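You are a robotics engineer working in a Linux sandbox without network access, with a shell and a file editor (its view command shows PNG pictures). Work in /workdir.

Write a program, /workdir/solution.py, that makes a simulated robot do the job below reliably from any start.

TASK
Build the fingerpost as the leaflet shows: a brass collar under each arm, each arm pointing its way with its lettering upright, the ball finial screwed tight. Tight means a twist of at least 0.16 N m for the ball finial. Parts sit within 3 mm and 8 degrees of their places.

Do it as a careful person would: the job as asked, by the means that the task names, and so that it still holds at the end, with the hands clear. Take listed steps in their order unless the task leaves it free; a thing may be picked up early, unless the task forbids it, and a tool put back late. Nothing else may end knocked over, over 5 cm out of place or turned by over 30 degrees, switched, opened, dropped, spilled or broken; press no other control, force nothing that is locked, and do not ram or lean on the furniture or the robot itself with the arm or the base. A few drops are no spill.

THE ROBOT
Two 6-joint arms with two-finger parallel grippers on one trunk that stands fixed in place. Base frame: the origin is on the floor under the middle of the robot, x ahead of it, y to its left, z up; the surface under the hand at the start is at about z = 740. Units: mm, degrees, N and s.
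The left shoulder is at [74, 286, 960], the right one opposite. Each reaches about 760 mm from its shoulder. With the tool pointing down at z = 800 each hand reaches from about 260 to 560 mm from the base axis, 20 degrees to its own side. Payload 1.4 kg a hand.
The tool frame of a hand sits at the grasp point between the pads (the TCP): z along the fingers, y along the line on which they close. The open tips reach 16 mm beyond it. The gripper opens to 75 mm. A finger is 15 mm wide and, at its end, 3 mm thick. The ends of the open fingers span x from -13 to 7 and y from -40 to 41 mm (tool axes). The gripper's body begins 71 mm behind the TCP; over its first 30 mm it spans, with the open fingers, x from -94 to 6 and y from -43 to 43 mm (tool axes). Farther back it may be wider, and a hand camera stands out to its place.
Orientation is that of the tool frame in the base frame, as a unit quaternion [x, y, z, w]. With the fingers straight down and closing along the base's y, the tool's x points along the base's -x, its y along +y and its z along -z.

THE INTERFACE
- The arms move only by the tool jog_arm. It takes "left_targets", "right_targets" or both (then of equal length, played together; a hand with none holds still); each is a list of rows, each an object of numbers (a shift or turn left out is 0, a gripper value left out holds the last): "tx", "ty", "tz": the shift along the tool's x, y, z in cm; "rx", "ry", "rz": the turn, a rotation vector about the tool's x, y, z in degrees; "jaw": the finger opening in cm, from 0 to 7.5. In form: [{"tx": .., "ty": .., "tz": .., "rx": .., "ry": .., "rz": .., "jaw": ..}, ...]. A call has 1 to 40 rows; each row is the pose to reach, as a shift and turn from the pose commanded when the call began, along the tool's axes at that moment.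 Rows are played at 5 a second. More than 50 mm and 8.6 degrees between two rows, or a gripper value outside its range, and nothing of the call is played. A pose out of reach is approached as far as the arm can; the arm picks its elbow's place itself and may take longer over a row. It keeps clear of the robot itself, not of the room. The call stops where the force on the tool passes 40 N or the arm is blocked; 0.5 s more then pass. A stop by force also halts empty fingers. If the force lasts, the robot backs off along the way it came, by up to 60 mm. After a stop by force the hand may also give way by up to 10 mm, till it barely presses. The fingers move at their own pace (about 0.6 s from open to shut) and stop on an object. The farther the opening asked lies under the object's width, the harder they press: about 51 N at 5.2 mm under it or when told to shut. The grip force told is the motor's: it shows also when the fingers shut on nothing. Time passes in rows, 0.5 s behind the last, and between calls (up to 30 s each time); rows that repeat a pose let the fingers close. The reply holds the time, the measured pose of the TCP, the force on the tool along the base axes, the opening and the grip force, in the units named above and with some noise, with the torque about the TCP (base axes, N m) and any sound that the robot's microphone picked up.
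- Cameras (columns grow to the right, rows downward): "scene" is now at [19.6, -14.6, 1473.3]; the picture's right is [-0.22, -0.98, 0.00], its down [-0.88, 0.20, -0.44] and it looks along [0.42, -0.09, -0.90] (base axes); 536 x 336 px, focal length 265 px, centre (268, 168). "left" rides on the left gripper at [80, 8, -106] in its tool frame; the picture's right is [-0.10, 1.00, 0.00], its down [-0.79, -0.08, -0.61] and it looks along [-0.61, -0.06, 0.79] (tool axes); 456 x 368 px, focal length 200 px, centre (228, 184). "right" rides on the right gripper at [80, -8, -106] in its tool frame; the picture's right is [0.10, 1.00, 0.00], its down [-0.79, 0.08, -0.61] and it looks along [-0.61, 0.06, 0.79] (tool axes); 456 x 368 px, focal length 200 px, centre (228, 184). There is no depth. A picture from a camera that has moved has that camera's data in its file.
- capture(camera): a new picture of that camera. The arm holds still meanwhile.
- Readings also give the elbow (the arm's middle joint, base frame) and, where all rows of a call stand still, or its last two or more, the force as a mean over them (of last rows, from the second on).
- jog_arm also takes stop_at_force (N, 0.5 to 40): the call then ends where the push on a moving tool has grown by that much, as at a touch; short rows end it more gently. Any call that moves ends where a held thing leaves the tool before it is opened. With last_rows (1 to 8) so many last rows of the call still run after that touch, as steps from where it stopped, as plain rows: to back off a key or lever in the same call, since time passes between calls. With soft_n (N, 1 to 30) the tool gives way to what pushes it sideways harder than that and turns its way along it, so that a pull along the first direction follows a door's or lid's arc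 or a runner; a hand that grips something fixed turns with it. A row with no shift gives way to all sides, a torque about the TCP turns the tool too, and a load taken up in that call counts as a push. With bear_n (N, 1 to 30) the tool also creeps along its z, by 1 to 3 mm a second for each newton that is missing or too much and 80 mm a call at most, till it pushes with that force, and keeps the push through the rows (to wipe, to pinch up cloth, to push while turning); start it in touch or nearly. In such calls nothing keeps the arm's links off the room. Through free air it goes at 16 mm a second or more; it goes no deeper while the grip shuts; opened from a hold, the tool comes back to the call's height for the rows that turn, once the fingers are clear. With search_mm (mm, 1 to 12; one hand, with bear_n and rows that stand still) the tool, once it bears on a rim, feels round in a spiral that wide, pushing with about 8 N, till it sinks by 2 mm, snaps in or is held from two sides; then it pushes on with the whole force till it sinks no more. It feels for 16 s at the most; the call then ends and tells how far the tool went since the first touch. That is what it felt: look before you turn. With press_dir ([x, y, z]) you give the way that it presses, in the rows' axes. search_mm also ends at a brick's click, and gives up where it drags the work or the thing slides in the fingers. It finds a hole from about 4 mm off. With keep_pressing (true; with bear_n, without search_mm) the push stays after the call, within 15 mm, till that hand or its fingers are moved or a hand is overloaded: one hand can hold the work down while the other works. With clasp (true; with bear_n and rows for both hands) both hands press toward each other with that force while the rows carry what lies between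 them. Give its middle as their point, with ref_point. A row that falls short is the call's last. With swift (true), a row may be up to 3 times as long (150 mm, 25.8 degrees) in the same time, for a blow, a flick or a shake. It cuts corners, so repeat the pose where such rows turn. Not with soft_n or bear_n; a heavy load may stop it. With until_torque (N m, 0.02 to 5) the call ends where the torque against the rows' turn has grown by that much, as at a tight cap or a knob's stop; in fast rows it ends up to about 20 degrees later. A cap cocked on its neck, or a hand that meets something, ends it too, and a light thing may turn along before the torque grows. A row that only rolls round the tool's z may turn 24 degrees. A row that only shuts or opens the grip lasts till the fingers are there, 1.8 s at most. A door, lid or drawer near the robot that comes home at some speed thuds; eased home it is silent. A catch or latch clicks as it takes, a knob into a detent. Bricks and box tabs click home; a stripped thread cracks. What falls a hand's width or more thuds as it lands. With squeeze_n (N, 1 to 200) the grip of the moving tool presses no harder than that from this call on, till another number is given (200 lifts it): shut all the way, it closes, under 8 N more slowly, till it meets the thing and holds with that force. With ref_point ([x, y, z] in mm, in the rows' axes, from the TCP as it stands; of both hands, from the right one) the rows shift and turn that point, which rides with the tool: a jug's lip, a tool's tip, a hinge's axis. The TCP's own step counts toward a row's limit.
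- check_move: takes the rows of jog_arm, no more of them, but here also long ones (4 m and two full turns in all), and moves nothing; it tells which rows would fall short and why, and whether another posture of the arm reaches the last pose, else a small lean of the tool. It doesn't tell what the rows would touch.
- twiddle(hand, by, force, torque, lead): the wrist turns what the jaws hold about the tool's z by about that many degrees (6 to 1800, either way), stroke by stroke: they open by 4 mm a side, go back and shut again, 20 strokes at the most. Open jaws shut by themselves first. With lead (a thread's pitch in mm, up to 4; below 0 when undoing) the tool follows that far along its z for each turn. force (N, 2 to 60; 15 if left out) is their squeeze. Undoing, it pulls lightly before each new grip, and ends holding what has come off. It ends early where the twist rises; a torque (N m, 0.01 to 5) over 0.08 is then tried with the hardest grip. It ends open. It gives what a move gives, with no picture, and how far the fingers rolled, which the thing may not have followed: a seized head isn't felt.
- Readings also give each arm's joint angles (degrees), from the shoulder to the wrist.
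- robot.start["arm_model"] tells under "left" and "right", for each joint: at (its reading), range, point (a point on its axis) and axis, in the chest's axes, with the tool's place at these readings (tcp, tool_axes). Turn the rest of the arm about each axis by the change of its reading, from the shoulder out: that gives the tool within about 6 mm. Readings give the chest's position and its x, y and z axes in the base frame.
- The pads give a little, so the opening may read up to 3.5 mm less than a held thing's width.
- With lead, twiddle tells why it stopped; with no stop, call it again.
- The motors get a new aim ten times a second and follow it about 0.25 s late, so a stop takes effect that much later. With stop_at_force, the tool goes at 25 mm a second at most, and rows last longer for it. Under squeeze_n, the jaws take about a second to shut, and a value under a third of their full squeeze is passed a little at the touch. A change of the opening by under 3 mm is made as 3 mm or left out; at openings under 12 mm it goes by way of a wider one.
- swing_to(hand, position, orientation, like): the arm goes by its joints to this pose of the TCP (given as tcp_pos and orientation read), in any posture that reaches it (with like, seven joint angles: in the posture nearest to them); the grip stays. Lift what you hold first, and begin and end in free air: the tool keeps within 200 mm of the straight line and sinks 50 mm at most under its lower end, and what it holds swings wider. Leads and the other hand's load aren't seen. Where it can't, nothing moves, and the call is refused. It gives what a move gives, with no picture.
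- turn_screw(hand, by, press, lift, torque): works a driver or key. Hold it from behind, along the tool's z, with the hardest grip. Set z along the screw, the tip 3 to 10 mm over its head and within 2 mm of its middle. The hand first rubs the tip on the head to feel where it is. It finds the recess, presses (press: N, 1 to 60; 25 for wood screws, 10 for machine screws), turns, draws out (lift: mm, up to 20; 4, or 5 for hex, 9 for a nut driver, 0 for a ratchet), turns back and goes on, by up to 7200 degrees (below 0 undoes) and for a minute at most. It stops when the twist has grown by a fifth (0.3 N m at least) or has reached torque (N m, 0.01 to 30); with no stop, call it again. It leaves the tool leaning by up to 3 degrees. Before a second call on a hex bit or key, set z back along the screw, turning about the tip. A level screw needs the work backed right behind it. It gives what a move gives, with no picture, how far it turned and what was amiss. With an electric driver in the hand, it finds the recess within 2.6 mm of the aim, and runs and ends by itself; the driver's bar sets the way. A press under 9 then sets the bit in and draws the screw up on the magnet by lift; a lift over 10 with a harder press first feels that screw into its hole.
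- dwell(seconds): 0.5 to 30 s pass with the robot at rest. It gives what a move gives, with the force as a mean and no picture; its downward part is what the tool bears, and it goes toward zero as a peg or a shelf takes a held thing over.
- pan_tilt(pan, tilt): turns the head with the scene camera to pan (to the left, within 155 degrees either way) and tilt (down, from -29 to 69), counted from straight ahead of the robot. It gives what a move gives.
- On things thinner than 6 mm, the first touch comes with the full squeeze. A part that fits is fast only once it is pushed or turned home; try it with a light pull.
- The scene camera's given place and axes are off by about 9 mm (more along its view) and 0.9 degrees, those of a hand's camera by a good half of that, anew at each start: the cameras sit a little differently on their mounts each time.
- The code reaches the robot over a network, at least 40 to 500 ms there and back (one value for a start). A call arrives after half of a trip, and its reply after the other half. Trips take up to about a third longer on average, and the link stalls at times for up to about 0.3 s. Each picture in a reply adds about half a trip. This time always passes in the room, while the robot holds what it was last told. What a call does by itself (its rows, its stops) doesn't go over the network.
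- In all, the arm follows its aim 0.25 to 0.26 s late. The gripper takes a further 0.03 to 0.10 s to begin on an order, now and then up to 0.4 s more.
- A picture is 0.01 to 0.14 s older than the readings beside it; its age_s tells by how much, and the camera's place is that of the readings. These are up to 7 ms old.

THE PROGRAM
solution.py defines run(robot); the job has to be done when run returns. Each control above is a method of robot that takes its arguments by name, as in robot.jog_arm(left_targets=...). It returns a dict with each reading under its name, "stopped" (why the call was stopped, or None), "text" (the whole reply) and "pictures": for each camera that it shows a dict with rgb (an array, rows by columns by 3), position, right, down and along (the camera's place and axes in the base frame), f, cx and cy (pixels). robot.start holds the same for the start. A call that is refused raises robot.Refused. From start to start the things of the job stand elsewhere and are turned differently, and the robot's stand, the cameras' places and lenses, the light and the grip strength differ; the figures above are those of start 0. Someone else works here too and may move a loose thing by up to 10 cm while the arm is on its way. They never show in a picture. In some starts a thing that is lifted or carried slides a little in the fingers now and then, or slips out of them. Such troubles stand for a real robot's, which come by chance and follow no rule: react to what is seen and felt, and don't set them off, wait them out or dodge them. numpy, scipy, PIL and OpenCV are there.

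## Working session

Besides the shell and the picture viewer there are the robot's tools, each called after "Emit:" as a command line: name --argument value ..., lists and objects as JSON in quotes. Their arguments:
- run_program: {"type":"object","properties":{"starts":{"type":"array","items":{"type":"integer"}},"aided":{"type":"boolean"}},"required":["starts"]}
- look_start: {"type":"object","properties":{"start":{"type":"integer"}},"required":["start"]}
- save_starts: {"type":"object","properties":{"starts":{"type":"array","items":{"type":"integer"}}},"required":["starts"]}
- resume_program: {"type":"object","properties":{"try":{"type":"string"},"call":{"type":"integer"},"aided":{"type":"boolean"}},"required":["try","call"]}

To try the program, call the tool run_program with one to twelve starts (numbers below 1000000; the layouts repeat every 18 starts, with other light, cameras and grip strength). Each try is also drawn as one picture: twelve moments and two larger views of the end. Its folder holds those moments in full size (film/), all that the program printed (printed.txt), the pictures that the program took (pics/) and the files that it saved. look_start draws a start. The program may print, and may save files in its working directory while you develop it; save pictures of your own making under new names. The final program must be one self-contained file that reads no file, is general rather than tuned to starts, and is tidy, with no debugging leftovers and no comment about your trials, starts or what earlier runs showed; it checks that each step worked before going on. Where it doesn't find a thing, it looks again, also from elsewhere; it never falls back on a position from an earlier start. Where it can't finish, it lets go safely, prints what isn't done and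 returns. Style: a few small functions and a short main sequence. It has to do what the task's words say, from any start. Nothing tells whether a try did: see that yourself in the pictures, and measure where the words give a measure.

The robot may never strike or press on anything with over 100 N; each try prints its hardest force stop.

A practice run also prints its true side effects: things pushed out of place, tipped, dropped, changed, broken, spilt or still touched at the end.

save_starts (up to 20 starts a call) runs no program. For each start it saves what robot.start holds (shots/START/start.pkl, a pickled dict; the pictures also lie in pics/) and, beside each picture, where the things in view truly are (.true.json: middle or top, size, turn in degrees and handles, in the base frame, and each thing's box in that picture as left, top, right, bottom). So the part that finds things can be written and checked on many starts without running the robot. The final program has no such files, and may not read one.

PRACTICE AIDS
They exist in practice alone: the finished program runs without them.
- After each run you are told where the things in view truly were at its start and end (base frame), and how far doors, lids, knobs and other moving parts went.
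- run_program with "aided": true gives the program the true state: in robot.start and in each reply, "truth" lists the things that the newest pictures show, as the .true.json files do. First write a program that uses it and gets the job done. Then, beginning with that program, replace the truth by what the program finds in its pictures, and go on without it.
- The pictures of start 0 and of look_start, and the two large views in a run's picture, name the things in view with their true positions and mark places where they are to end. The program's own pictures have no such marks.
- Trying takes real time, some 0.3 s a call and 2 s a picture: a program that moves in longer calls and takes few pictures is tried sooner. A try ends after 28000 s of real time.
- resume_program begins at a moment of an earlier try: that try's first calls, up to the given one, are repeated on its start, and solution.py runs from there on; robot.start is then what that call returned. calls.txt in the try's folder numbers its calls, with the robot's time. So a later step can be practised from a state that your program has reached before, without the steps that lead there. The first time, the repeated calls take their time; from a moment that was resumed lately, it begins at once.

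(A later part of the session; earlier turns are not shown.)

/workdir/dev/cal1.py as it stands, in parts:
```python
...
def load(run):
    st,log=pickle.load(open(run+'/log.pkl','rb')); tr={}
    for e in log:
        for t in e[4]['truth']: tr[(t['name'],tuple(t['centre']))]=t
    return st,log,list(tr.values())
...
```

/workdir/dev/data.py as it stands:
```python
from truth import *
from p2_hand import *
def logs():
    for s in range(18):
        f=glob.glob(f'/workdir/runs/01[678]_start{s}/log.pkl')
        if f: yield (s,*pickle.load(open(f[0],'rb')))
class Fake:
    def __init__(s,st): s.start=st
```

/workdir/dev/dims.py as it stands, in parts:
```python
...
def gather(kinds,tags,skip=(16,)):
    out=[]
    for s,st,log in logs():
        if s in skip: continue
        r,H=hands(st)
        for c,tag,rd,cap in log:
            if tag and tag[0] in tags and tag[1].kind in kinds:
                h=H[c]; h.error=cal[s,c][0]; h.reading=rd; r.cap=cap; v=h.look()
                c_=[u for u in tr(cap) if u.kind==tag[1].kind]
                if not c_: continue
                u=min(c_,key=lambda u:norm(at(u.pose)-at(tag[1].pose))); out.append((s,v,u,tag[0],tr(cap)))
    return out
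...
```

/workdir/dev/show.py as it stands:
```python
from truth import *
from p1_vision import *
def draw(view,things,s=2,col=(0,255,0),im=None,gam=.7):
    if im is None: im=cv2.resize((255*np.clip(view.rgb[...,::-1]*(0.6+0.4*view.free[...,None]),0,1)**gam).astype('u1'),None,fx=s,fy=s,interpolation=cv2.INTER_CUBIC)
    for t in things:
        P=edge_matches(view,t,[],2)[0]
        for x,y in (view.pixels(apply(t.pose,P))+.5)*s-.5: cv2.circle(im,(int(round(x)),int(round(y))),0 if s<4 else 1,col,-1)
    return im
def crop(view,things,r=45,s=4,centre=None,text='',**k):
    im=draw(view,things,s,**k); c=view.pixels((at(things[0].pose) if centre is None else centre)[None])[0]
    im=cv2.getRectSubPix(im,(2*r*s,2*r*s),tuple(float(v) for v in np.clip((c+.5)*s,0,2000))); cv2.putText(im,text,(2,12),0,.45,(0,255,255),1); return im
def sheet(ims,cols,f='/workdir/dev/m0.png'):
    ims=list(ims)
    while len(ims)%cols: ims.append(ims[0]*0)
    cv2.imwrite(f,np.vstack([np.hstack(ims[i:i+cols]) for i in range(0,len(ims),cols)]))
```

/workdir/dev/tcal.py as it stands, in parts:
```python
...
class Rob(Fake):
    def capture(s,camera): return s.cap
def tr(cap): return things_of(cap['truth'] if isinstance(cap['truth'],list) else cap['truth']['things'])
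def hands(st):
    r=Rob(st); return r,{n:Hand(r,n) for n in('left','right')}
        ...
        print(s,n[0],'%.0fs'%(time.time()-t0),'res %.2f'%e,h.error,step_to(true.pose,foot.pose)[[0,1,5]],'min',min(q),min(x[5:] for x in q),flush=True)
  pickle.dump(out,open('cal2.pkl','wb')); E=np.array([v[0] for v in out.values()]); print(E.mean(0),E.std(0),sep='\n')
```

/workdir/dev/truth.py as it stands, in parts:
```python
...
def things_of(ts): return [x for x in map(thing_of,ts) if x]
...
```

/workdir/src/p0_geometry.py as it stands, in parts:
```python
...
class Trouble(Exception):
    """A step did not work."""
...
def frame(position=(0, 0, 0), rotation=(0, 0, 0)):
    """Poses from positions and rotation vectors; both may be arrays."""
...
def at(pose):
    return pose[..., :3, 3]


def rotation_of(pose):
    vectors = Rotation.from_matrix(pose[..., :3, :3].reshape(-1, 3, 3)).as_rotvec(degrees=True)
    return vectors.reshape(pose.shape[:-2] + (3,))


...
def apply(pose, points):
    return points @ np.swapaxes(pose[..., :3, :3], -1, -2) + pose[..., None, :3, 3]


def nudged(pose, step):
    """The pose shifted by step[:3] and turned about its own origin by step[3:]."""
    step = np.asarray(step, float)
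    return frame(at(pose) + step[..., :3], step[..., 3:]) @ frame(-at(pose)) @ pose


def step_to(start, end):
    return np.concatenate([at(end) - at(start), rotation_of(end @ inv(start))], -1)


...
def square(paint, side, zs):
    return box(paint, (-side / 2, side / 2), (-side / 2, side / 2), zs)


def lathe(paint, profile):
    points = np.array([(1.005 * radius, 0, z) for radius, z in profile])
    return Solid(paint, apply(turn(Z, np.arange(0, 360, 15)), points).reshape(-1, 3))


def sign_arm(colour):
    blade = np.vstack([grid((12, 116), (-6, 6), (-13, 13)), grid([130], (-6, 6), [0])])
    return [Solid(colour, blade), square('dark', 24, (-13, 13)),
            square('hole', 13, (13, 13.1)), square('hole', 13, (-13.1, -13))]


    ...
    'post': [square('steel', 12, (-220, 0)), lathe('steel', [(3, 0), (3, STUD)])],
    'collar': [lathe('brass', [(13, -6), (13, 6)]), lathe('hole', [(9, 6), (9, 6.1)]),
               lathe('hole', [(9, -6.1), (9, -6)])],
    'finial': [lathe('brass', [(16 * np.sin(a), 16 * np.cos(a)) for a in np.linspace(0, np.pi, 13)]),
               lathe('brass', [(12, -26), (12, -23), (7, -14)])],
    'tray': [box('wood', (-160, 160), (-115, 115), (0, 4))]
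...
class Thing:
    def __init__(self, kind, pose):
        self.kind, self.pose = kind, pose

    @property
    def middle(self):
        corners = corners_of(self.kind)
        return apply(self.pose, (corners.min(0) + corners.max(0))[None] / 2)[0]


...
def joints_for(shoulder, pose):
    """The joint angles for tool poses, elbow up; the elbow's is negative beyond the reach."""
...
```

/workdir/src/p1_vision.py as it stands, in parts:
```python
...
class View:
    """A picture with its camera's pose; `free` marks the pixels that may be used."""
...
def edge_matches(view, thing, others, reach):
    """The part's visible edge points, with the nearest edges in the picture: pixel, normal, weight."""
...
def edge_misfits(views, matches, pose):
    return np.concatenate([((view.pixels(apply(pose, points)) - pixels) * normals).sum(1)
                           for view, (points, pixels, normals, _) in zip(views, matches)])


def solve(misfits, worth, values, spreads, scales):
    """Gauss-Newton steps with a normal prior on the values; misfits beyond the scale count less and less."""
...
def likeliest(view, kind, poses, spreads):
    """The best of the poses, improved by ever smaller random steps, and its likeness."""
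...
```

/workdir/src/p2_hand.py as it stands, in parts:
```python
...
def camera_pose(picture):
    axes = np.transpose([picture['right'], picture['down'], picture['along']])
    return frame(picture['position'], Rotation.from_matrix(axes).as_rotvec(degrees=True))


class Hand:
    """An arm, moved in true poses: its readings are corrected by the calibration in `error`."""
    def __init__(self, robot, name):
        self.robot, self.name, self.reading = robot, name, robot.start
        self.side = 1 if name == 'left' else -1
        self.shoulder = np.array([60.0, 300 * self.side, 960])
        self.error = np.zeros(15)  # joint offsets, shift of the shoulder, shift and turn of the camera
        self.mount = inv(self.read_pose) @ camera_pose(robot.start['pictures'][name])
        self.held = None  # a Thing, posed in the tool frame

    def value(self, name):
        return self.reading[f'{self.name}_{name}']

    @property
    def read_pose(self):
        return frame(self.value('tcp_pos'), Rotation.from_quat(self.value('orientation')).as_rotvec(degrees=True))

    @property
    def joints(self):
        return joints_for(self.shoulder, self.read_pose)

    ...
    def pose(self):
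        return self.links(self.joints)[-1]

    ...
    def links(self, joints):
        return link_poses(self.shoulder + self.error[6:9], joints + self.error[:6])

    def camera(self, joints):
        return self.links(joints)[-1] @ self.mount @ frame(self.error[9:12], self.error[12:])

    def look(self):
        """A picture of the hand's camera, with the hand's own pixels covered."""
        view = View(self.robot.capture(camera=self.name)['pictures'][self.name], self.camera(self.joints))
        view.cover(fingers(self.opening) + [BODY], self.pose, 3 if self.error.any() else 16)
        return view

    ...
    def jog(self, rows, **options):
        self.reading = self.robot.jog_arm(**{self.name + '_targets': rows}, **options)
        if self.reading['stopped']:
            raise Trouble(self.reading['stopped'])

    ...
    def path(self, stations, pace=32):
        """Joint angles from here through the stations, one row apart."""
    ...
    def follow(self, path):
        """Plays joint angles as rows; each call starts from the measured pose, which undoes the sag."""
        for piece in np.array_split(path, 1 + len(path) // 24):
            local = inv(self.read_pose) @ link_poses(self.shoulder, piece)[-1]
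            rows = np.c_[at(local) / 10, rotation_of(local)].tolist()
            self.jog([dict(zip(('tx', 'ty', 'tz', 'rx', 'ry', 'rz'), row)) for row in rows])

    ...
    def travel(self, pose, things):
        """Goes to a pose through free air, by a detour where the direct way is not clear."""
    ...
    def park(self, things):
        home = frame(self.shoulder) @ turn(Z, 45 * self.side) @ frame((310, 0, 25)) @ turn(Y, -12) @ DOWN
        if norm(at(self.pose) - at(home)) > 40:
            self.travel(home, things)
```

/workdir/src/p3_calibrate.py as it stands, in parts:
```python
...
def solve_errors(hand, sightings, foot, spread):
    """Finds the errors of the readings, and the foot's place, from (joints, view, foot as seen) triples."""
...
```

```bash
cd /workdir/src; export OMP_NUM_THREADS=1
python - <<'E'
s=open('p2_hand.py').read()
s=s.replace("""        self.robot, self.name, self.reading = robot, name, robot.start
""","""        self.robot, self.name = robot, name
        self.note(robot.start)
""")
s=s.replace('''    def value(self, name):
        return self.reading[f'{self.name}_{name}']

    @property
    def read_pose(self):
        return frame(self.value('tcp_pos'), Rotation.from_quat(self.value('orientation')).as_rotvec(degrees=True))
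''','''    def note(self, reply):
        position, orientation, self.opening, self.force, self.moment = (
            np.array(reply[f'{self.name}_{key}'])
            for key in ('tcp_pos', 'orientation', 'gripper_width', 'contact_force', 'moment'))
        self.read_pose = frame(position, Rotation.from_quat(orientation).as_rotvec(degrees=True))
''')
s=s.replace('''    @property
    def opening(self):
        return self.value('gripper_width')

''','')
s=s.replace('''        view = View(self.robot.capture(camera=self.name)['pictures'][self.name], self.camera(self.joints))
''','''        picture = self.robot.capture(camera=self.name)['pictures'][self.name]
        self.read_pose = camera_pose(picture) @ inv(self.mount)
        view = View(picture, self.camera(self.joints))
''')
s=s.replace('''        self.reading = self.robot.jog_arm(**{self.name + '_targets': rows}, **options)
        if self.reading['stopped']:
            raise Trouble(self.reading['stopped'])''','''        reply = self.robot.jog_arm(**{self.name + '_targets': rows}, **options)
        self.note(reply)
        if reply['stopped']:
            raise Trouble(reply['stopped'])''')
open('p2_hand.py','w').write(s)
s=open('p0_geometry.py').read()
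s=s.replace("[(13, -6), (13, 6)]","[(12.8, -5.8), (12.8, 5.8)]").replace("[(9, 6), (9, 6.1)]","[(9, 5.8), (9, 5.9)]").replace("[(9, -6.1), (9, -6)]","[(9, -5.9), (9, -5.8)]")
s=s.replace("lathe('brass', [(12, -26), (12, -23), (7, -14)])]","lathe('brass', [(12, -26), (12, -23), (7, -14)]), lathe('hole', [(3.5, -26.1), (3.5, -26)])]")
s=s.replace("square('hole', 13, (13, 13.1)), square('hole', 13, (-13.1, -13))","square('hole', 12.6, (13, 13.1)), square('hole', 12.6, (-13.1, -13))")
open('p0_geometry.py','w').write(s)
E
cd ../dev; sed -i 's/h.reading=rd/h.note(rd)/' tcal.py dims.py; python tcal.py 0.3; python - <<'E'
from tcal import *
s,st,log=next(logs())
print(st['left_tcp_pos'],st['left_orientation'],{k:v for k,v in st['pictures']['left'].items() if k!='rgb'})
for s,st,log in logs():
    r,H=hands(st); print(s,[ (at(h.mount).round(2).tolist(),rotation_of(h.mount).round(2).tolist()) for h in H.values()])
E
```

```text
0 r 2s res 0.39 [-0.1 -0.2  0.8 -2.2 -0.3 -2.1 -4.3  0.9  4.3  1.1 -5.9 -1.4  0.6 -0.4 -0.4] [ 0. -0.  0.] min 0.53/0.86 0.67
0 l 2s res 0.54 [-0.5  0.3 -0.1 -2.3  0.6  0.2 -4.9  6.5  3.1  3.8 -3.1 -1.5 -0.   0.1 -0.2] [ 0. -0.  0.] min 0.47/0.89 0.61
1 r 1s res 0.53 [-0.1 -0.1  0.7  1.5  1.4  2.6  4.8  0.6  1.3 -3.3 -3.7  4.1  0.2  0.1  0.1] [-0. -0. -0.] min 0.55/0.90 0.79
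1 l 1s res 0.47 [-0.5 -0.3  0.8 -0.5 -1.2  0.1  3.3  2.5  2.   4.9 -0.  -5.2 -0.1 -0.  -0. ] [-0. -0.  0.] min 0.46/0.81 0.81
2 r 1s res 0.44 [-0.7 -0.4  1.1  0.5 -0.8 -0.9  5.3  3.2  3.6 -2.6  5.3 -3.   0.1 -0.2  0.1] [-0. -0.  0.] min 0.42/0.83 0.83
2 l 1s res 0.47 [ -0.2   0.6  -0.3  -3.5   0.1  -4.9 -12.3   8.8   2.7  -1.8  -0.5   4.1  -0.3   0.2   0.1] [ 0. -0.  0.] min 0.40/0.82 0.73
3 r 1s res 0.44 [-0.1 -0.4  0.6 -0.   1.4  1.5 -0.9  3.6  1.2  1.6  1.6  5.3 -0.   0.4  0.1] [ 0. -0.  0.] min 0.52/0.86 0.83
3 l 1s res 0.56 [  0.3  -0.1   0.    1.5   0.5  -3.3   4.3   5.   -1.3  -1.   -1.8 -10.5   0.2  -0.1  -0.5] [-0. -0.  0.] min 0.59/0.76 0.66
4 r 1s res 0.56 [ 0.1 -0.4  0.6 -2.9 -0.5 -2.5 -9.  -2.4  1.8  2.5  2.2  0.7 -0.1  0.2  0. ] [0. 0. 0.] min 0.26/0.79 0.36
4 l 1s res 0.43 [ 0.4 -0.4  1.   1.3 -0.1 -1.2  8.9 -1.8  1.9 -5.   1.2 -0.9  0.4 -0.2  0. ] [0. 0. 0.] min 0.59/0.85 0.73
5 r 1s res 0.47 [-0.6  0.3  1.  -0.  -0.3  0.3  2.6 -0.4  5.7  1.1 -1.  -1.4  0.1  0.2 -0.1] [-0.  0.  0.] min 0.60/0.85 0.84
5 l 1s res 0.59 [ 0.2 -0.2  1.5 -0.  -0.4 -0.2  7.2  1.5  4.5 -8.7 -2.2 -1.3 -0.1 -0.3 -0. ] [-0. -0.  0.] min 0.57/0.77 0.71
6 r 1s res 0.67 [-1.2  1.  -0.1  0.9 -1.3 -0.5 -0.2  0.6  4.3  0.4  0.1  5.9 -0.  -0.4 -0.1] [ 0. -0.  0.] min 0.46/0.47 0.47
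6 l 1s res 0.63 [-0.2 -0.1  0.2 -0.8  0.2  1.3 -4.6  2.4  0.9 -3.4 -6.4 -4.1  0.4  0.3  0.2] [ 0. -0.  0.] min 0.49/0.81 0.59
7 r 1s res 0.53 [-1.1 -0.3  0.7 -0.3 -1.9  2.9 -0.6 -2.8  0.4  1.   6.5  5.5 -0.1  0.2  0.1] [0. 0. 0.] min 0.42/0.88 0.85
7 l 1s res 0.46 [ 0.4 -0.4  1.2 -2.   0.9 -0.9 -5.4  1.6  5.  -2.9 -3.6 -8.  -0.1  0.5 -0.1] [ 0.  0. -0.] min 0.57/0.85 0.85
9 r 1s res 0.52 [-0.7 -0.3  0.7  1.9 -1.  -2.5  6.9 -0.3 -1.2 -4.6 -3.2  0.1 -0.1  0.4  0.4] [-0.  0. -0.] min 0.50/0.63 0.63
9 l 1s res 0.42 [-0.7 -0.4  0.8 -1.7 -0.4  2.4 -2.4  5.4  1.3  1.6  0.8 -1.7  0.   0.2  0.1] [-0. -0.  0.] min 0.46/0.84 0.68
10 r 1s res 0.44 [-0.4 -0.2  0.9  0.9  0.  -1.   5.8 -0.9  1.8  1.1 -4.3 -3.8 -0.1  0.6  0.2] [-0.  0. -0.] min 0.58/0.86 0.83
10 l 1s res 0.47 [ 0.7 -0.4  1.2 -0.5  1.4 -4.6  2.8  3.2  2.3 -2.8  0.8 -8.1  0.5  0.  -0. ] [-0. -0. -0.] min 0.56/0.81 0.70
11 r 1s res 0.43 [-0.3 -0.3  0.2  0.2 -0.  -1.9 -1.7  1.3 -0.3 -2.4  1.2  4.8 -0.2  0.3  0. ] [ 0. -0.  0.] min 0.52/0.91 0.72
11 l 1s res 0.56 [-1.  -0.1 -0.1  1.9 -3.8 -1.1  5.4 -1.7 -0.4  3.4 -2.8  1.   0.3  0.5  0.1] [-0.  0.  0.] min 0.58/0.88 0.79
12 r 1s res 0.59 [-1.4 -0.   0.9  0.2 -2.5  0.6 -0.4 -2.6  1.8 -2.1 -1.1 -2.6 -0.2  0.1  0.1] [0. 0. 0.] min 0.62/0.91 0.79
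12 l 1s res 0.48 [ -0.9  -0.2   0.4  -0.4  -1.8   5.1  -0.9  -0.2   2.4   0.1  -0.9 -10.7   0.2   0.3   0.3] [0. 0. 0.] min 0.45/0.82 0.53
13 r 1s res 0.48 [ 0.5  0.2 -0.2 -2.7  1.5 -3.8 -9.8  1.8  4.4  5.5 -2.   4.6 -0.2  0.3  0.2] [ 0. -0.  0.] min 0.40/0.90 0.81
13 l 1s res 0.52 [-0.3 -0.4  1.1 -1.8 -1.1  4.1 -3.  -3.6  4.8  0.8  1.6  5.5 -0.   0.3  0. ] [0. 0. 0.] min 0.49/0.85 0.74
14 r 1s res 0.52 [-0.5  0.1  1.7 -2.5 -0.3  1.6 -5.9 -3.7  5.5  0.5 -4.2  2.4  0.2  0.4  0.3] [0. 0. 0.] min 0.54/0.96 0.74
14 l 1s res 0.49 [ 0.2 -0.1  0.7 -1.6  0.2 -2.3 -5.   1.1  4.9  0.9  3.9  6.  -0.2  0.2 -0.1] [0. 0. 0.] min 0.30/0.94 0.41
15 r 1s res 0.49 [-0.8 -0.   0.6  0.2 -0.7  0.3 -2.2  0.8  2.5  3.5  0.7 -0.7 -0.1  0.1  0.3] [ 0. -0.  0.] min 0.51/0.84 0.64
15 l 1s res 0.47 [ -0.4   0.4  -0.8  -2.8  -0.2   1.1 -12.7   4.2   2.4  -1.7  -7.6   2.   -0.    0.6   0.4] [ 0. -0.  0.] min 0.33/0.83 0.38
16 r 1s res 1.58 [ -1.    3.5  -4.3  -1.4  -0.8  -4.6 -31.8 -27.5  -4.1  -5.8   2.3  -2.2  -0.3  -0.4  -0.1] [0.1 0.1 0. ] min 0.32/0.88 0.82
16 l 2s res 0.56 [-0.5 -0.4  0.5 -2.  -2.2 -1.1 -9.2 -2.7  2.7 -1.  -1.4  1.6  0.5  0.3  0.3] [ 0.1  0.1 -0. ] min 0.45/0.89 0.75
17 r 2s res 0.46 [-0.3 -0.   0.2 -2.2 -0.4  0.3 -9.8 -0.9  2.1  2.7  0.8  0.3  0.   0.2  0.2] [0. 0. 0.] min 0.44/0.90 0.85
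17 l 2s res 0.49 [ 0.3  0.1  0.5  1.3  0.7 -0.9  5.5  2.7  0.4 -3.   1.9 13.4  0.2 -0.  -0.1] [ 0. -0.  0.] min 0.47/0.86 0.66
[-0.3  0.   0.4 -0.6 -0.4 -0.5 -2.2  0.2  2.2 -0.5 -0.7 -0.   0.   0.1  0.1]
[0.5 0.7 1.  1.5 1.2 2.4 7.8 5.6 2.1 3.1 3.1 5.1 0.2 0.3 0.2]
[268.9, 45.9, 966.0] [0.001, 1.0, -0.004, -0.001] {'position': array([ 190.3,   54.9, 1072.2]), 'right': array([ 0.1,  1. , -0. ]), 'down': array([ 0.8, -0.1,  0.6]), 'along': array([ 0.6, -0.1, -0.8]), 'f': 200.4, 'cx': 228.0, 'cy': 184.0, 'age_s': 0.046}
0 [([78.83, 7.99, -106.11], [-28.64, -31.25, 91.83]), ([80.62, -7.88, -105.91], [-30.69, -27.75, 81.11])]
1 [([80.3, 7.36, -106.25], [-28.47, -31.43, 91.85]), ([78.76, -7.29, -105.99], [-30.55, -27.89, 81.19])]
2 [([79.6, 8.66, -106.11], [-28.39, -31.27, 91.74]), ([79.42, -8.51, -106.05], [-30.51, -27.77, 81.01])]
3 [([79.95, 8.23, -106.11], [-28.55, -31.33, 91.82]), ([78.96, -8.2, -106.18], [-30.67, -27.8, 81.19])]
4 [([80.33, 7.73, -106.37], [-28.49, -31.33, 91.81]), ([78.77, -7.89, -106.01], [-30.54, -27.73, 81.18])]
5 [([80.28, 7.98, -106.35], [-28.42, -31.28, 91.71]), ([78.77, -8.43, -105.87], [-30.56, -27.68, 81.08])]
6 [([78.66, 8.31, -106.15], [-28.51, -31.29, 91.78]), ([79.91, -8.23, -105.59], [-30.65, -27.71, 81.06])]
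7 [([78.5, 8.36, -106.15], [-28.5, -31.34, 91.82]), ([80.59, -7.9, -105.76], [-30.63, -27.74, 81.09])]
9 [([80.03, 6.82, -105.77], [-28.47, -31.32, 91.77]), ([78.92, -7.14, -105.92], [-30.51, -27.73, 81.18])]
10 [([79.74, 7.14, -106.39], [-28.32, -31.37, 91.71]), ([79.0, -7.26, -105.93], [-30.46, -27.7, 81.03])]
11 [([79.11, 6.71, -106.04], [-28.47, -31.42, 91.8]), ([79.61, -6.89, -105.86], [-30.55, -27.86, 81.1])]
12 [([79.26, 8.5, -106.27], [-28.39, -31.45, 91.72]), ([80.02, -8.74, -106.03], [-30.57, -27.86, 81.03])]
13 [([79.56, 8.99, -105.97], [-28.46, -31.4, 91.8]), ([79.77, -8.81, -105.68], [-30.73, -27.73, 81.06])]
14 [([78.53, 7.72, -105.88], [-28.41, -31.27, 91.73]), ([80.61, -7.41, -105.72], [-30.48, -27.76, 81.07])]
15 [([79.7, 8.62, -106.16], [-28.46, -31.51, 91.83]), ([79.41, -8.49, -106.1], [-30.56, -27.8, 81.14])]
16 [([78.71, 7.59, -105.76], [-28.39, -31.51, 91.73]), ([80.58, -7.58, -106.07], [-30.63, -27.72, 81.13])]
17 [([80.02, 7.99, -105.97], [-28.31, -31.39, 91.84]), ([79.26, -8.41, -106.06], [-30.42, -27.71, 81.18])]
```

```bash
cd /workdir/dev; export OMP_NUM_THREADS=1; cat > t.py <<'E'
from tcal import *
np.set_printoptions(precision=2)
for s,st,log in logs():
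    if s not in (0,16): continue
    r,H=hands(st)
    for c,tag,rd,cap in log[:24]:
        if tag:
            h=H[c]; h.note(rd); M=inv(h.read_pose)@camera_pose(cap['pictures'][c]); M0=frame((79.5,8*h.side,-106),rotation_of(h.mount)); d=step_to(h.read_pose@M0,camera_pose(cap['pictures'][c]))
            print(s,c[0],tag[0],at(M),'world',d,h.joints.round(),cap['pictures'][c]['age_s'],rd['time'],cap['taken'])
print(rd['text']); print(cap['text'])
E
python t.py
```

```text
0 r cal [  80.16   -7.29 -106.19] world [-0.93  0.32  0.02 -0.01  0.05  0.06] [27. 24. 79. 62.  0. -0.] 0.028 11.6 
0 r cal [  79.6    -6.82 -105.71] world [-1.16  0.2  -0.3  -0.08 -0.18  0.01] [ 32.  38.  65.  73.  -3. -44.] 0.041 13.9 
0 r cal [  79.98   -7.22 -106.  ] world [-0.81 -0.36 -0.27  0.02 -0.16 -0.09] [ 17.  22.  89.  57. -32. -67.] 0.022 15.8 
0 r cal [  80.33   -7.8  -106.55] world [-0.97 -0.27 -0.11  0.01  0.01 -0.11] [ 26.   7. 118.  15.  -1.  -1.] 0.036 18.7 
0 r cal [  79.95   -8.07 -106.69] world [-0.68  0.36  0.3   0.14  0.16 -0.06] [38. 20. 90. 56. 33. 67.] 0.039 21.5 
0 r cal [  79.86   -7.96 -105.87] world [-0.3   0.17 -0.16  0.03  0.03  0.04] [22. 38. 65. 73.  4. 45.] 0.033 23.4 
0 r cal [  80.47   -8.13 -106.14] world [-0.82 -0.56  0.05  0.01 -0.01  0.01] [27. 42. 42. 91.  0.  0.] 0.013 25.7 
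0 r cal [  80.74   -7.55 -106.35] world [-1.31 -0.17 -0.31 -0.1  -0.05 -0.08] [26.  2. 88. 60. -1. -0.] 0.027 27.1 
0 r look [  80.25   -8.03 -106.08] world [-0.75  0.11 -0.06 -0.01  0.12 -0.03] [-7. 22. 90. 57.  1.  3.] 0.018 31.1 
0 r near [  80.44   -8.35 -106.15] world [-0.94 -0.19 -0.33  0.07  0.1  -0.01] [ -6.  11. 130.  11.   2.   4.] 0.025 33.5 
0 r look [  80.14   -8.1  -106.35] world [-0.69 -0.1   0.24 -0.07  0.15 -0.02] [ 3. 43. 60. 67.  0.  3.] 0.015 37.3 
0 r near [  80.71   -7.9  -106.1 ] world [-1.1   0.1  -0.5   0.02 -0.12 -0.14] [  3.  29. 105.  16.   1.   3.] 0.036 39.7 
0 r look [  80.36   -8.36 -106.15] world [-0.93  0.12 -0.01  0.01  0.13 -0.04] [-34.  13. 105.  52.  -1.  -4.] 0.013 45.6 
0 r near [  79.98   -8.21 -106.16] world [-0.52  0.15 -0.07  0.11  0.14 -0.08] [-34.   5. 135.  13.   2.   4.] 0.045 51.8 
0 r look [  80.29   -8.17 -106.16] world [-0.81  0.13  0.01  0.12  0.16 -0.02] [-18.  24.  90.  56.   1.   3.] 0.042 54.5 
0 r near [  79.92   -8.08 -106.39] world [-0.55  0.11  0.12  0.11  0.16 -0.03] [-18.  14. 127.   9.   1.   1.] 0.022 57.6 
0 r look [  80.12   -8.77 -105.93] world [-0.9  -0.37 -0.18  0.15  0.09  0.02] [-28.  31.  80.  59.   0.   2.] 0.036 60.8 
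0 r near [  79.85   -8.68 -106.03] world [-0.62 -0.43 -0.14  0.04 -0.03 -0.01] [-26.  19. 121.  11.   2.   3.] 0.033 63.3 
0 r look [  80.37   -8.38 -106.1 ] world [-0.93 -0.23 -0.05  0.03  0.09  0.01] [-10.  46.  55.  69.   0.   0.] 0.034 67.1 
0 r near [  79.92   -8.82 -106.  ] world [-0.8  -0.39 -0.2   0.11  0.04 -0.06] [-4. 32. 98. 25. 17. 32.] 0.041 70.7 
0 r look [  80.4    -8.92 -106.03] world [-1.16 -0.55 -0.12  0.13  0.07 -0.02] [-22.  59.  29.  82.  -0.  -2.] 0.042 74.4 
0 r near [  80.44   -8.28 -106.39] world [-1.05  0.08 -0.13  0.02  0.08  0.04] [-22.  37.  87.  26.  -1.  -2.] 0.032 77.6 
0 l cal [  79.09    8.78 -105.84] world [ 0.88  0.18 -0.01  0.04  0.15 -0.15] [-49.  59.  22.  79.   0.   0.] 0.038 88.2 
16 r cal [  79.99   -6.81 -106.11] world [-1.1   0.67 -0.03  0.01  0.02  0.  ] [36. 50. 37. 78.  0.  0.] 0.026 13.0 
16 r cal [  78.7    -5.87 -103.23] world [-1.96  1.47 -2.62 -0.27  0.24  0.14] [ 39.  65.  15.  91.  -7. -47.] 0.028 15.4 
16 r cal [  79.81   -6.47 -105.25] world [-1.57 -0.03 -0.73 -0.05 -0.07 -0.08] [ 28.  43.  55.  71. -32. -65.] 0.039 17.2 
16 r cal [  80.33   -6.71 -105.92] world [-1.24  0.69 -0.58 -0.02 -0.02 -0.14] [36. 26. 93. 21. -1. -0.] 0.032 20.3 
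16 r cal [  81.07   -7.54 -106.79] world [-1.41  1.12 -0.24 -0.04  0.03  0.04] [45. 41. 57. 67. 32. 64.] 0.022 23.3 
16 r cal [  79.5    -7.87 -109.92] world [-0.74  0.26  3.85  0.15 -0.27 -0.07] [35. 63. 18. 91.  8. 48.] 0.033 25.1 
16 r cal [  80.06   -6.86 -105.75] world [-1.07  0.64 -0.37 -0.07 -0.02 -0.1 ] [36. 55. 20. 92. -0. -0.] 0.045 27.6 
16 r cal [  79.28   -6.93 -105.68] world [-0.35  1.07 -0.16  0.08 -0.24 -0.02] [36. 23. 60. 66. -0. -0.] 0.042 29.1 
16 r look [  80.82   -7.15 -106.33] world [-1.48  0.6   0.09 -0.36  0.25 -0.13] [14. 35. 72. 63.  1.  4.] 0.025 33.3 
16 r near [  80.1    -6.51 -106.17] world [-1.09  1.18 -0.15 -0.11  0.02 -0.05] [ 14.  22. 112.  15.  -3.  -5.] 0.019 36.8 
16 r look [  79.27   -7.67 -105.75] world [-0.    0.43 -0.21 -0.03  0.02 -0.24] [43. 31. 80. 59.  1.  3.] 0.048 41.0 
16 r near [  80.05   -7.08 -106.1 ] world [-0.99  0.36 -0.19 -0.1  -0.11 -0.08] [ 44.  21. 119.  10.   2.   4.] 0.043 44.5 
16 r look [  80.69   -7.08 -105.8 ] world [-1.13  0.92 -0.4  -0.13 -0.01  0.04] [-4. 17. 99. 53. -1. -4.] 0.037 49.3 
16 r near [  81.19   -7.44 -106.25] world [-1.47  0.82 -0.62 -0.14 -0.12 -0.12] [ -4.   8. 135.   7.   3.   5.] 0.033 52.0 
16 r look [  80.15   -7.05 -106.09] world [-0.82  0.82 -0.03 -0.14  0.05 -0.1 ] [ 6. 34. 76. 61. -1. -4.] 0.048 56.0 
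16 r near [  80.26   -7.09 -106.03] world [-0.82  0.78 -0.35 -0.01  0.06 -0.07] [  4.  22. 114.  13.  -3.  -5.] 0.033 59.5 
16 r look [  80.61   -7.08 -106.48] world [-1.19  0.91  0.26 -0.03  0.02  0.  ] [-4. 34. 74. 61. -1. -4.] 0.026 62.2 
16 r near [  80.61   -7.55 -106.47] world [-1.2   0.45 -0.16 -0.11  0.09 -0.03] [ -4.  23. 114.  13.  -2.  -3.] 0.02 65.6 
16 r look [  80.35   -7.3  -105.91] world [-0.99  0.39 -0.31  0.02  0.01  0.08] [22. 64. 21. 79.  1.  2.] 0.048 70.7 
16 r near [  79.89   -6.75 -105.88] world [-0.69  1.08 -0.3   0.1  -0.38 -0.14] [22. 43. 80. 27.  1.  2.] 0.034 73.4 
16 r look [  80.33   -7.01 -106.1 ] world [-0.81  0.99 -0.19  0.02  0.01 -0.09] [-5. 55. 37. 68. -2. -5.] 0.017 78.0 
16 r near [  81.21   -7.08 -105.82] world [-1.41  0.92 -0.99 -0.15  0.04  0.  ] [-5. 46. 71. 34. -3. -5.] 0.026 80.4 
16 l cal [  78.17    7.77 -105.4 ] world [ 1.01 -1.05 -0.23  0.04 -0.02 -0.16] [-37.  52.  34.  79.  -0.   0.] 0.037 90.6 
time: 90.6
left_tcp_pos: [458.6, -0.3, 901.2]
left_orientation: [0.315, 0.94, -0.041, 0.127]
left_contact_force: [-10.1, 7.7, -2.7]
left_moment: [-0.05, -0.07, 0.08]
left_gripper_width: 74.9
left_finger_force: 0.1
left_joint angles: [37.0, 51.5, 0.0, 47.7, 65.5, 90.0, -0.1]
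left_elbow: [241.2, 164.0, 1123.9]
right_tcp_pos: [278.7, -519.4, 984.9]
right_orientation: [0.379, 0.919, -0.037, 0.1]
right_contact_force: [1.1, 0.6, -0.2]
right_moment: [0.0, 0.01, 0.02]
right_gripper_width: 74.9
right_finger_force: 0.1
right_joint angles: [-45.3, 6.5, 0.0, 95.8, 65.5, 89.5, -0.4]
right_elbow: [94.9, -335.1, 1222.0]
left joints allow a turn about the tool's z of: [120.0, -120.0]
chest position: [-0.1, 0.0, 960.0]
chest axes: [[1.0, 0.0, 0.0], [0.0, 1.0, 0.0], [0.0, 0.0, 1.0]]
head pan, tilt: [0.1, 52.0]
taken
```

```bash
cd /workdir/dev; export OMP_NUM_THREADS=1; cat > t.py <<'E'
from tcal import *
for s,st,log in logs():
    if s!=16: continue
    r,H=hands(st); h=H['right']; S=[]; ims=[]
    for c,tag,rd,cap in log[:24]:
        if tag and c=='right' and tag[0]=='cal':
            h.note(rd); r.cap=cap; v=h.look(); f=[u for u in tr(cap) if u.kind=='foot'][0]
            sc,p=likeliest(v,'foot',nudged(f.pose,RANDOM.normal(0,1,(1500,6))*[18,18,8,0,0,4]),np.array([5,5,5,1.5,1.5,2])); t=Thing('foot',p); sh=fit([v],t,[10,10,10,5,5,5],reaches=(6,4,3,2,2))
            S.append((h.joints,v,t,v.pose.copy())); ims.append(draw(v,[t],1,im=draw(v,[f],1,col=(0,0,255))))
            true_cam=f.pose@inv(t.pose)@v.pose; M=h.mount
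            print(joints_for(h.shoulder,true_cam@inv(M))-h.joints, h.joints)
    sheet(ims,4)
    for sub in([0,1,3,4,5,6],[0,2,3,4,7],[0,3,4]):
        for x in S: x[1].pose=x[3]
        foot=Thing('foot',f.pose); print(sub,solve_errors(h,[S[i][:3] for i in sub],foot,.3),h.error)
E
python t.py; grep -n "stop\|force" ../runs/018_start16/printed.txt | head; head -30 ../runs/018_start16/calls.txt | cut -c1-200
```

```text
[ -1.3   6.6 -11.7   9.2   0.7  -4.4] [36.3 50.1 36.9 77.8  0.4  0.4]
[ -0.9   9.  -18.5  11.9   1.3  -3.8] [ 38.9  65.5  14.4  91.3  -7.2 -47. ]
[ -0.1   7.2 -16.4  11.3   1.6  -4.2] [ 28.2  43.   55.2  70.2 -31.5 -64.6]
[-1.6  3.5 -5.3  6.4  0.  -4.1] [36.1 26.1 92.7 21.4 -0.7 -0.2]
[-1.6  1.6 -2.4  3.2  0.9 -5.3] [45.  41.3 57.3 66.9 32.1 64.5]
[-1.2  8.2 -9.8 10.3  1.1 -4.3] [34.6 63.1 17.1 91.2  8.1 48.3]
[ -1.3  10.4 -20.8  13.    1.   -4.2] [36.  55.5 19.1 92.4 -0.  -0. ]
[-1.5  4.2 -9.2  5.7  0.2 -4.2] [36.4 23.6 60.  65.8 -0.1 -0. ]
[0, 1, 3, 4, 5, 6] 1.1818255847048684 [  1.    2.6  -3.3   3.4   2.7  -0.3   0.  -17.5  -2.9  -5.7   2.7   3.5   0.1   0.6   0.2]
[0, 2, 3, 4, 7] 1.068289949588935 [-1.7  0.   1.7 -1.2 -2.3 -7.4 -1.1 -2.1  3.  -5.3  2.3 -1.2 -0.3 -0.5 -0.2]
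[0, 3, 4] 0.5689214658510283 [ 0.2  0.3  0.   3.3  1.8 -2.1 10.7 -0.5 -2.6 -5.6  2.9  3.2  0.2  0.4  0.3]
1 3.4 s jog_arm
2 6.2 s jog_arm
3 7.5 s pan_tilt
4 7.6 s capture
5 13.0 s jog_arm
6 13.1 s capture
7 15.4 s jog_arm
8 15.5 s capture
9 17.2 s jog_arm
10 17.4 s capture
11 20.3 s jog_arm
12 20.4 s capture
13 23.3 s jog_arm
14 23.4 s capture
15 25.1 s jog_arm
16 25.3 s capture
17 27.6 s jog_arm
18 27.7 s capture
19 29.1 s jog_arm
20 29.2 s capture
21 30.1 s jog_arm
22 32.3 s jog_arm
23 33.3 s jog_arm
24 33.4 s capture
25 34.5 s jog_arm
26 36.0 s jog_arm
27 36.8 s jog_arm
28 36.9 s capture
29 38.0 s jog_arm
30 40.2 s jog_arm
```

View /workdir/dev/m0.png

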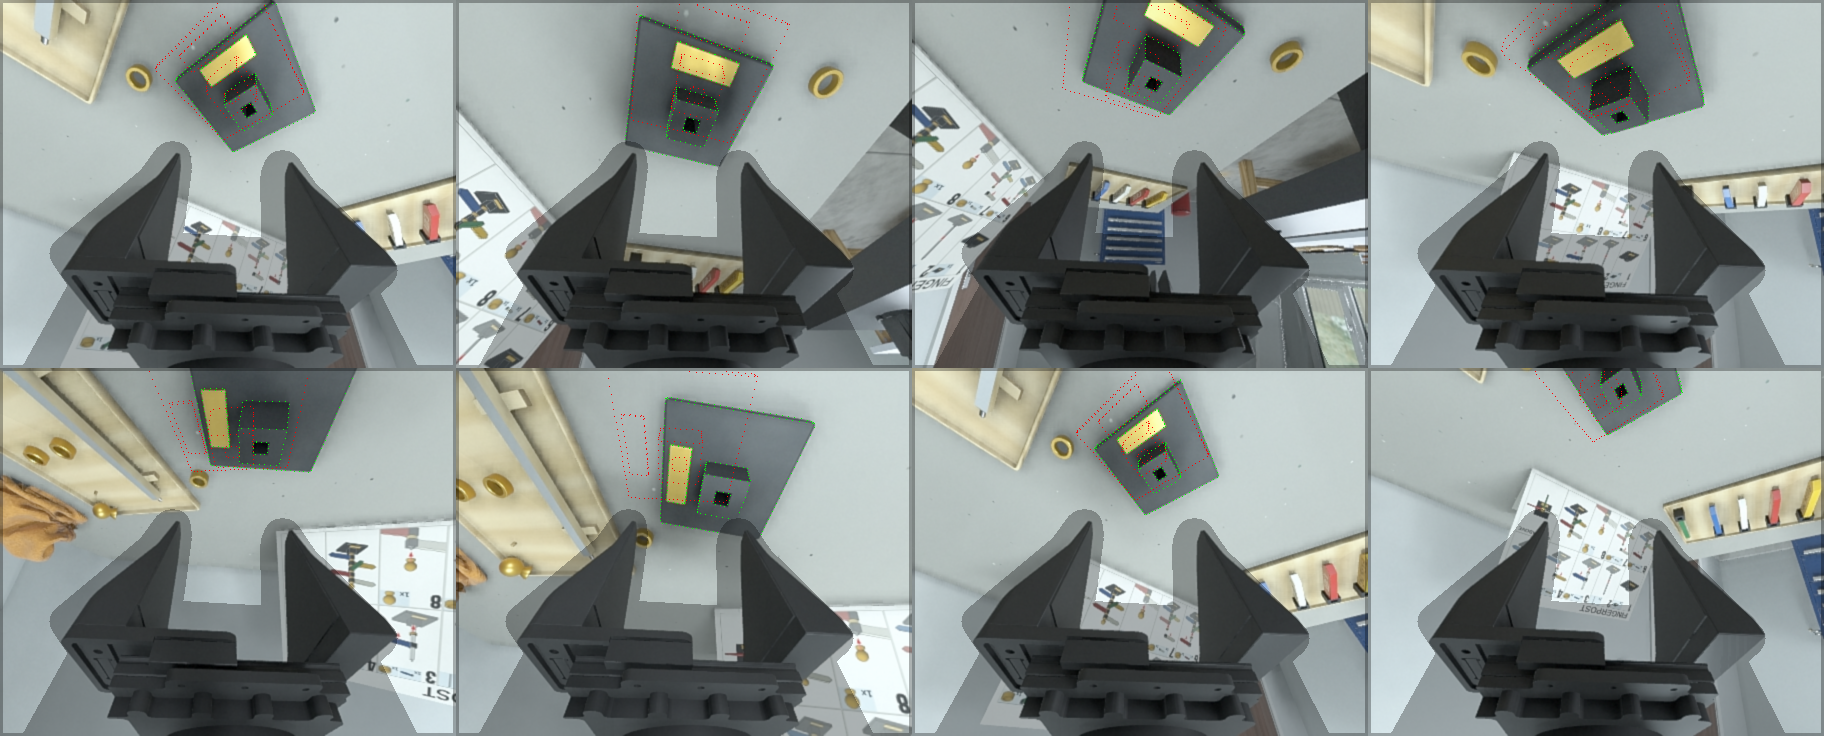

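```bash
cd /workdir/dev; export OMP_NUM_THREADS=1; cat > t.py <<'E'
from tcal import *
cal=pickle.load(open('cal2.pkl','rb'))
cal[16,'right']=(np.array([ 0.2,0.3,0.,3.3,1.8,-2.1,10.7,-0.5,-2.6,-5.6,2.9,3.2,0.2,0.4,0.3]),None)
def torques(h,q):
    L=h.links(q); P=[frame(h.shoulder)]+L
    com=[(1.2,(at(L[0])+at(L[1]))/2,2),(1.0,(at(L[1])+at(L[2]))/2,3),(.45,(at(L[2])+at(L[3]))/2,4),(.4,at(L[3]),5),(.7,apply(L[5],np.array([[-30,0,-90.]]))[0],6)]
    return np.array([sum((P[j][:3,:3]@LINKS[j][0])@np.cross((c-at(P[j]))/1000,[0,0,-9.81*m]) for m,c,n in com if j<n) for j in range(6)])
A=[]
for s,st,log in logs():
    r,H=hands(st); last={}
    for c,tag,rd,cap in log:
        if tag and tag[0]=='cal':
            h=H[c]; h.error=cal[s,c][0].copy(); h.note(rd); r.cap=cap; v=h.look(); f=[u for u in tr(cap) if u.kind=='foot']
            if not f: continue
            f=f[0]; q=h.joints
            sc,p=likeliest(v,'foot',nudged(f.pose,RANDOM.normal(0,1,(500,6))*[12,12,8,0,0,2]),np.array([4,4,4,1,1,1])); t=Thing('foot',p); sh=fit([v],t,[10,10,10,5,5,5],reaches=(6,4,3,2,2))
            m=[edge_matches(v,t,(),2)]
            def mis(d): v.pose=h.camera(q+d); return edge_misfits([v],m,f.pose)
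            d=solve(mis,m[0][3]*100/(len(m[0][3])+40),np.zeros(6),[.3,.3,.3,1,1,1],(30,10,3,1,1))
            tq=torques(h,q); mv=q-last.get(c,q); last[c]=q
            if sh>.75: A.append((s,c=='left',*d,*tq,*mv))
            if s==16 and c=='right': print(d,'%.2f'%np.median(abs(mis(d))),tq.round(2).tolist(),mv.round(),h.moment.tolist())
A=np.array(A); pickle.dump(A,open('res.pkl','wb'))
for s in sorted(set(A[:,0])): print(int(s),[A[(A[:,0]==s)&(A[:,1]==k),2:8].std(0).round(2).tolist() for k in(0,1)])
B=A[A[:,0]!=16]
for j in range(6): print(j,'corr torque %.2f move %.2f'%(np.corrcoef(B[:,2+j],np.tanh(B[:,8+j]/.2)+1e-9*RANDOM.random(len(B)))[0,1],np.corrcoef(B[:,2+j],np.sign(B[:,14+j]))[0,1]))
E
python t.py
```

```text
[-0.  -0.2 -0.1  0.4 -0.1 -0.8] 0.26 [0.0, 11.56, 5.27, 0.2, -0.02, 0.0] [0. 0. 0. 0. 0. 0.] [-0.04, -0.03, 0.03]
[-0.2  0.7  0.4  1.4 -0.  -0.8] 0.24 [0.0, 12.51, 5.07, 0.07, -0.02, 0.0] [  3.  15. -22.  14.  -8. -47.] [0.14, -0.28, -0.06]
[-0.2 -1.5 -1.1 -1.5 -0.7 -1. ] 0.56 [0.0, 10.78, 5.18, 0.17, 0.18, -0.01] [-11. -23.  41. -21. -24. -18.] [-0.16, 0.08, -0.06]
[-0.1  0.  -0.1  0.3 -0.2 -0.6] 0.39 [0.0, 8.86, 5.23, 0.8, -0.01, 0.0] [  8. -17.  37. -49.  31.  64.] [-0.06, 0.09, 0.13]
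[ 0.  -0.1 -0.1 -0.  -0.1 -0.9] 0.20 [0.0, 10.66, 5.24, 0.23, -0.22, 0.01] [  9.  15. -35.  46.  33.  65.] [0.09, -0.01, 0.06]
[ 0.2  2.   1.2  2.5 -0.1 -0.5] 0.20 [0.0, 12.36, 5.06, 0.06, -0.02, 0.01] [-10.  22. -40.  24. -24. -16.] [0.0, -0.1, -0.04]
[-0.  -0.1 -0.   0.7  0.1 -0.7] 0.25 [0.0, 11.79, 5.04, 0.15, -0.02, 0.0] [  1.  -8.   2.   1.  -8. -48.] [-0.04, 0.04, -0.08]
[-0.1 -0.6 -0.4 -0.9  1.9 -1.3] 1.88 [0.0, 8.94, 5.63, 0.59, -0.02, 0.0] [  0. -32.  41. -27.  -0.   0.] [-0.03, 0.06, -0.08]
0 [[0.06, 0.1, 0.05, 0.16, 0.09, 0.14], [0.07, 0.06, 0.02, 0.09, 0.1, 0.19]]
1 [[0.08, 0.09, 0.05, 0.18, 0.11, 0.23], [0.14, 0.08, 0.05, 0.19, 0.18, 0.19]]
2 [[0.09, 0.1, 0.07, 0.16, 0.13, 0.18], [0.09, 0.05, 0.02, 0.12, 0.1, 0.15]]
3 [[0.05, 0.08, 0.03, 0.17, 0.12, 0.1], [0.0, 0.0, 0.0, 0.0, 0.0, 0.0]]
4 [[0.09, 0.04, 0.02, 0.13, 0.18, 0.18], [0.11, 0.12, 0.05, 0.18, 0.14, 0.13]]
5 [[0.06, 0.12, 0.04, 0.16, 0.13, 0.15], [0.1, 0.13, 0.07, 0.14, 0.22, 0.14]]
6 [[0.11, 0.12, 0.07, 0.22, 0.21, 0.11], [0.1, 0.09, 0.03, 0.19, 0.12, 0.13]]
7 [[0.11, 0.07, 0.04, 0.13, 0.2, 0.18], [0.15, 0.06, 0.04, 0.08, 0.22, 0.11]]
9 [[0.09, 0.04, 0.02, 0.15, 0.13, 0.22], [0.07, 0.08, 0.04, 0.16, 0.07, 0.23]]
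10 [[0.08, 0.08, 0.04, 0.17, 0.14, 0.21], [0.08, 0.15, 0.07, 0.27, 0.13, 0.18]]
11 [[0.08, 0.09, 0.04, 0.26, 0.13, 0.31], [0.08, 0.09, 0.04, 0.16, 0.14, 0.13]]
12 [[0.09, 0.13, 0.04, 0.25, 0.21, 0.17], [0.1, 0.05, 0.02, 0.08, 0.08, 0.14]]
13 [[0.08, 0.07, 0.03, 0.23, 0.24, 0.16], [0.11, 0.06, 0.05, 0.16, 0.17, 0.1]]
14 [[0.08, 0.16, 0.05, 0.35, 0.17, 0.32], [0.04, 0.07, 0.02, 0.14, 0.13, 0.17]]
15 [[0.08, 0.07, 0.04, 0.11, 0.12, 0.12], [0.06, 0.09, 0.03, 0.18, 0.19, 0.18]]
16 [[0.13, 0.96, 0.63, 1.17, 0.21, 0.17], [0.12, 0.07, 0.04, 0.25, 0.16, 0.18]]
17 [[0.07, 0.06, 0.05, 0.08, 0.17, 0.11], [0.05, 0.09, 0.04, 0.15, 0.12, 0.15]]
0 corr torque -0.00 move -0.23
1 corr torque 0.04 move 0.19
2 corr torque -0.08 move -0.16
3 corr torque 0.27 move -0.14
4 corr torque -0.13 move 0.25
5 corr torque -0.04 move 0.07
```

```bash
cd /workdir; cat > solution.py <<'E'
import sys; sys.path.insert(0,'/workdir/dev')
from truth import *
from p3_calibrate import *
def run(robot):
    H={n:Hand(robot,n) for n in('left','right')}; h=H['right']
    T=robot.start['truth']; T=things_of(T if isinstance(T,list) else T['things'])
    for x in H.values(): x.park(T)
    cap=robot.capture(camera='scene'); T=cap['truth']; T=things_of(T if isinstance(T,list) else T['things']); f=[t for t in T if t.kind=='foot'][0]
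    Q=[[36.3,50.1,36.9,77.8,0,0],[38.9,63,26,88,-7.2,-47],[28.2,43,55.2,70.2,-31.5,-64.6],[36.1,26.1,92.7,21.4,0,0],[28.2,43,55.2,70.2,-31.5,-64.6],[45,41.3,57.3,66.9,32.1,64.5],[34.6,60,26,86,8.1,48.3],[36.3,50.1,36.9,77.8,0,0]]
    for i,q in enumerate(Q):
        q=np.array(q,float)
        if i==0: h.travel(h.links(q)[-1],T)
        else: h.follow(h.path([q]))
        for k in range(3):
            v=h.look()
            sc,p=likeliest(v,'foot',nudged(f.pose,RANDOM.normal(0,1,(1500,6))*[18,18,8,0,0,4]),np.array([5,5,5,1.5,1.5,2])); t=Thing('foot',p); sh=fit([v],t,[10,10,10,5,5,5],reaches=(6,4,3,2,2))
            print(i,k,h.joints,step_to(f.pose,t.pose),round(sh,2))
E
```

```text
(no output)
```

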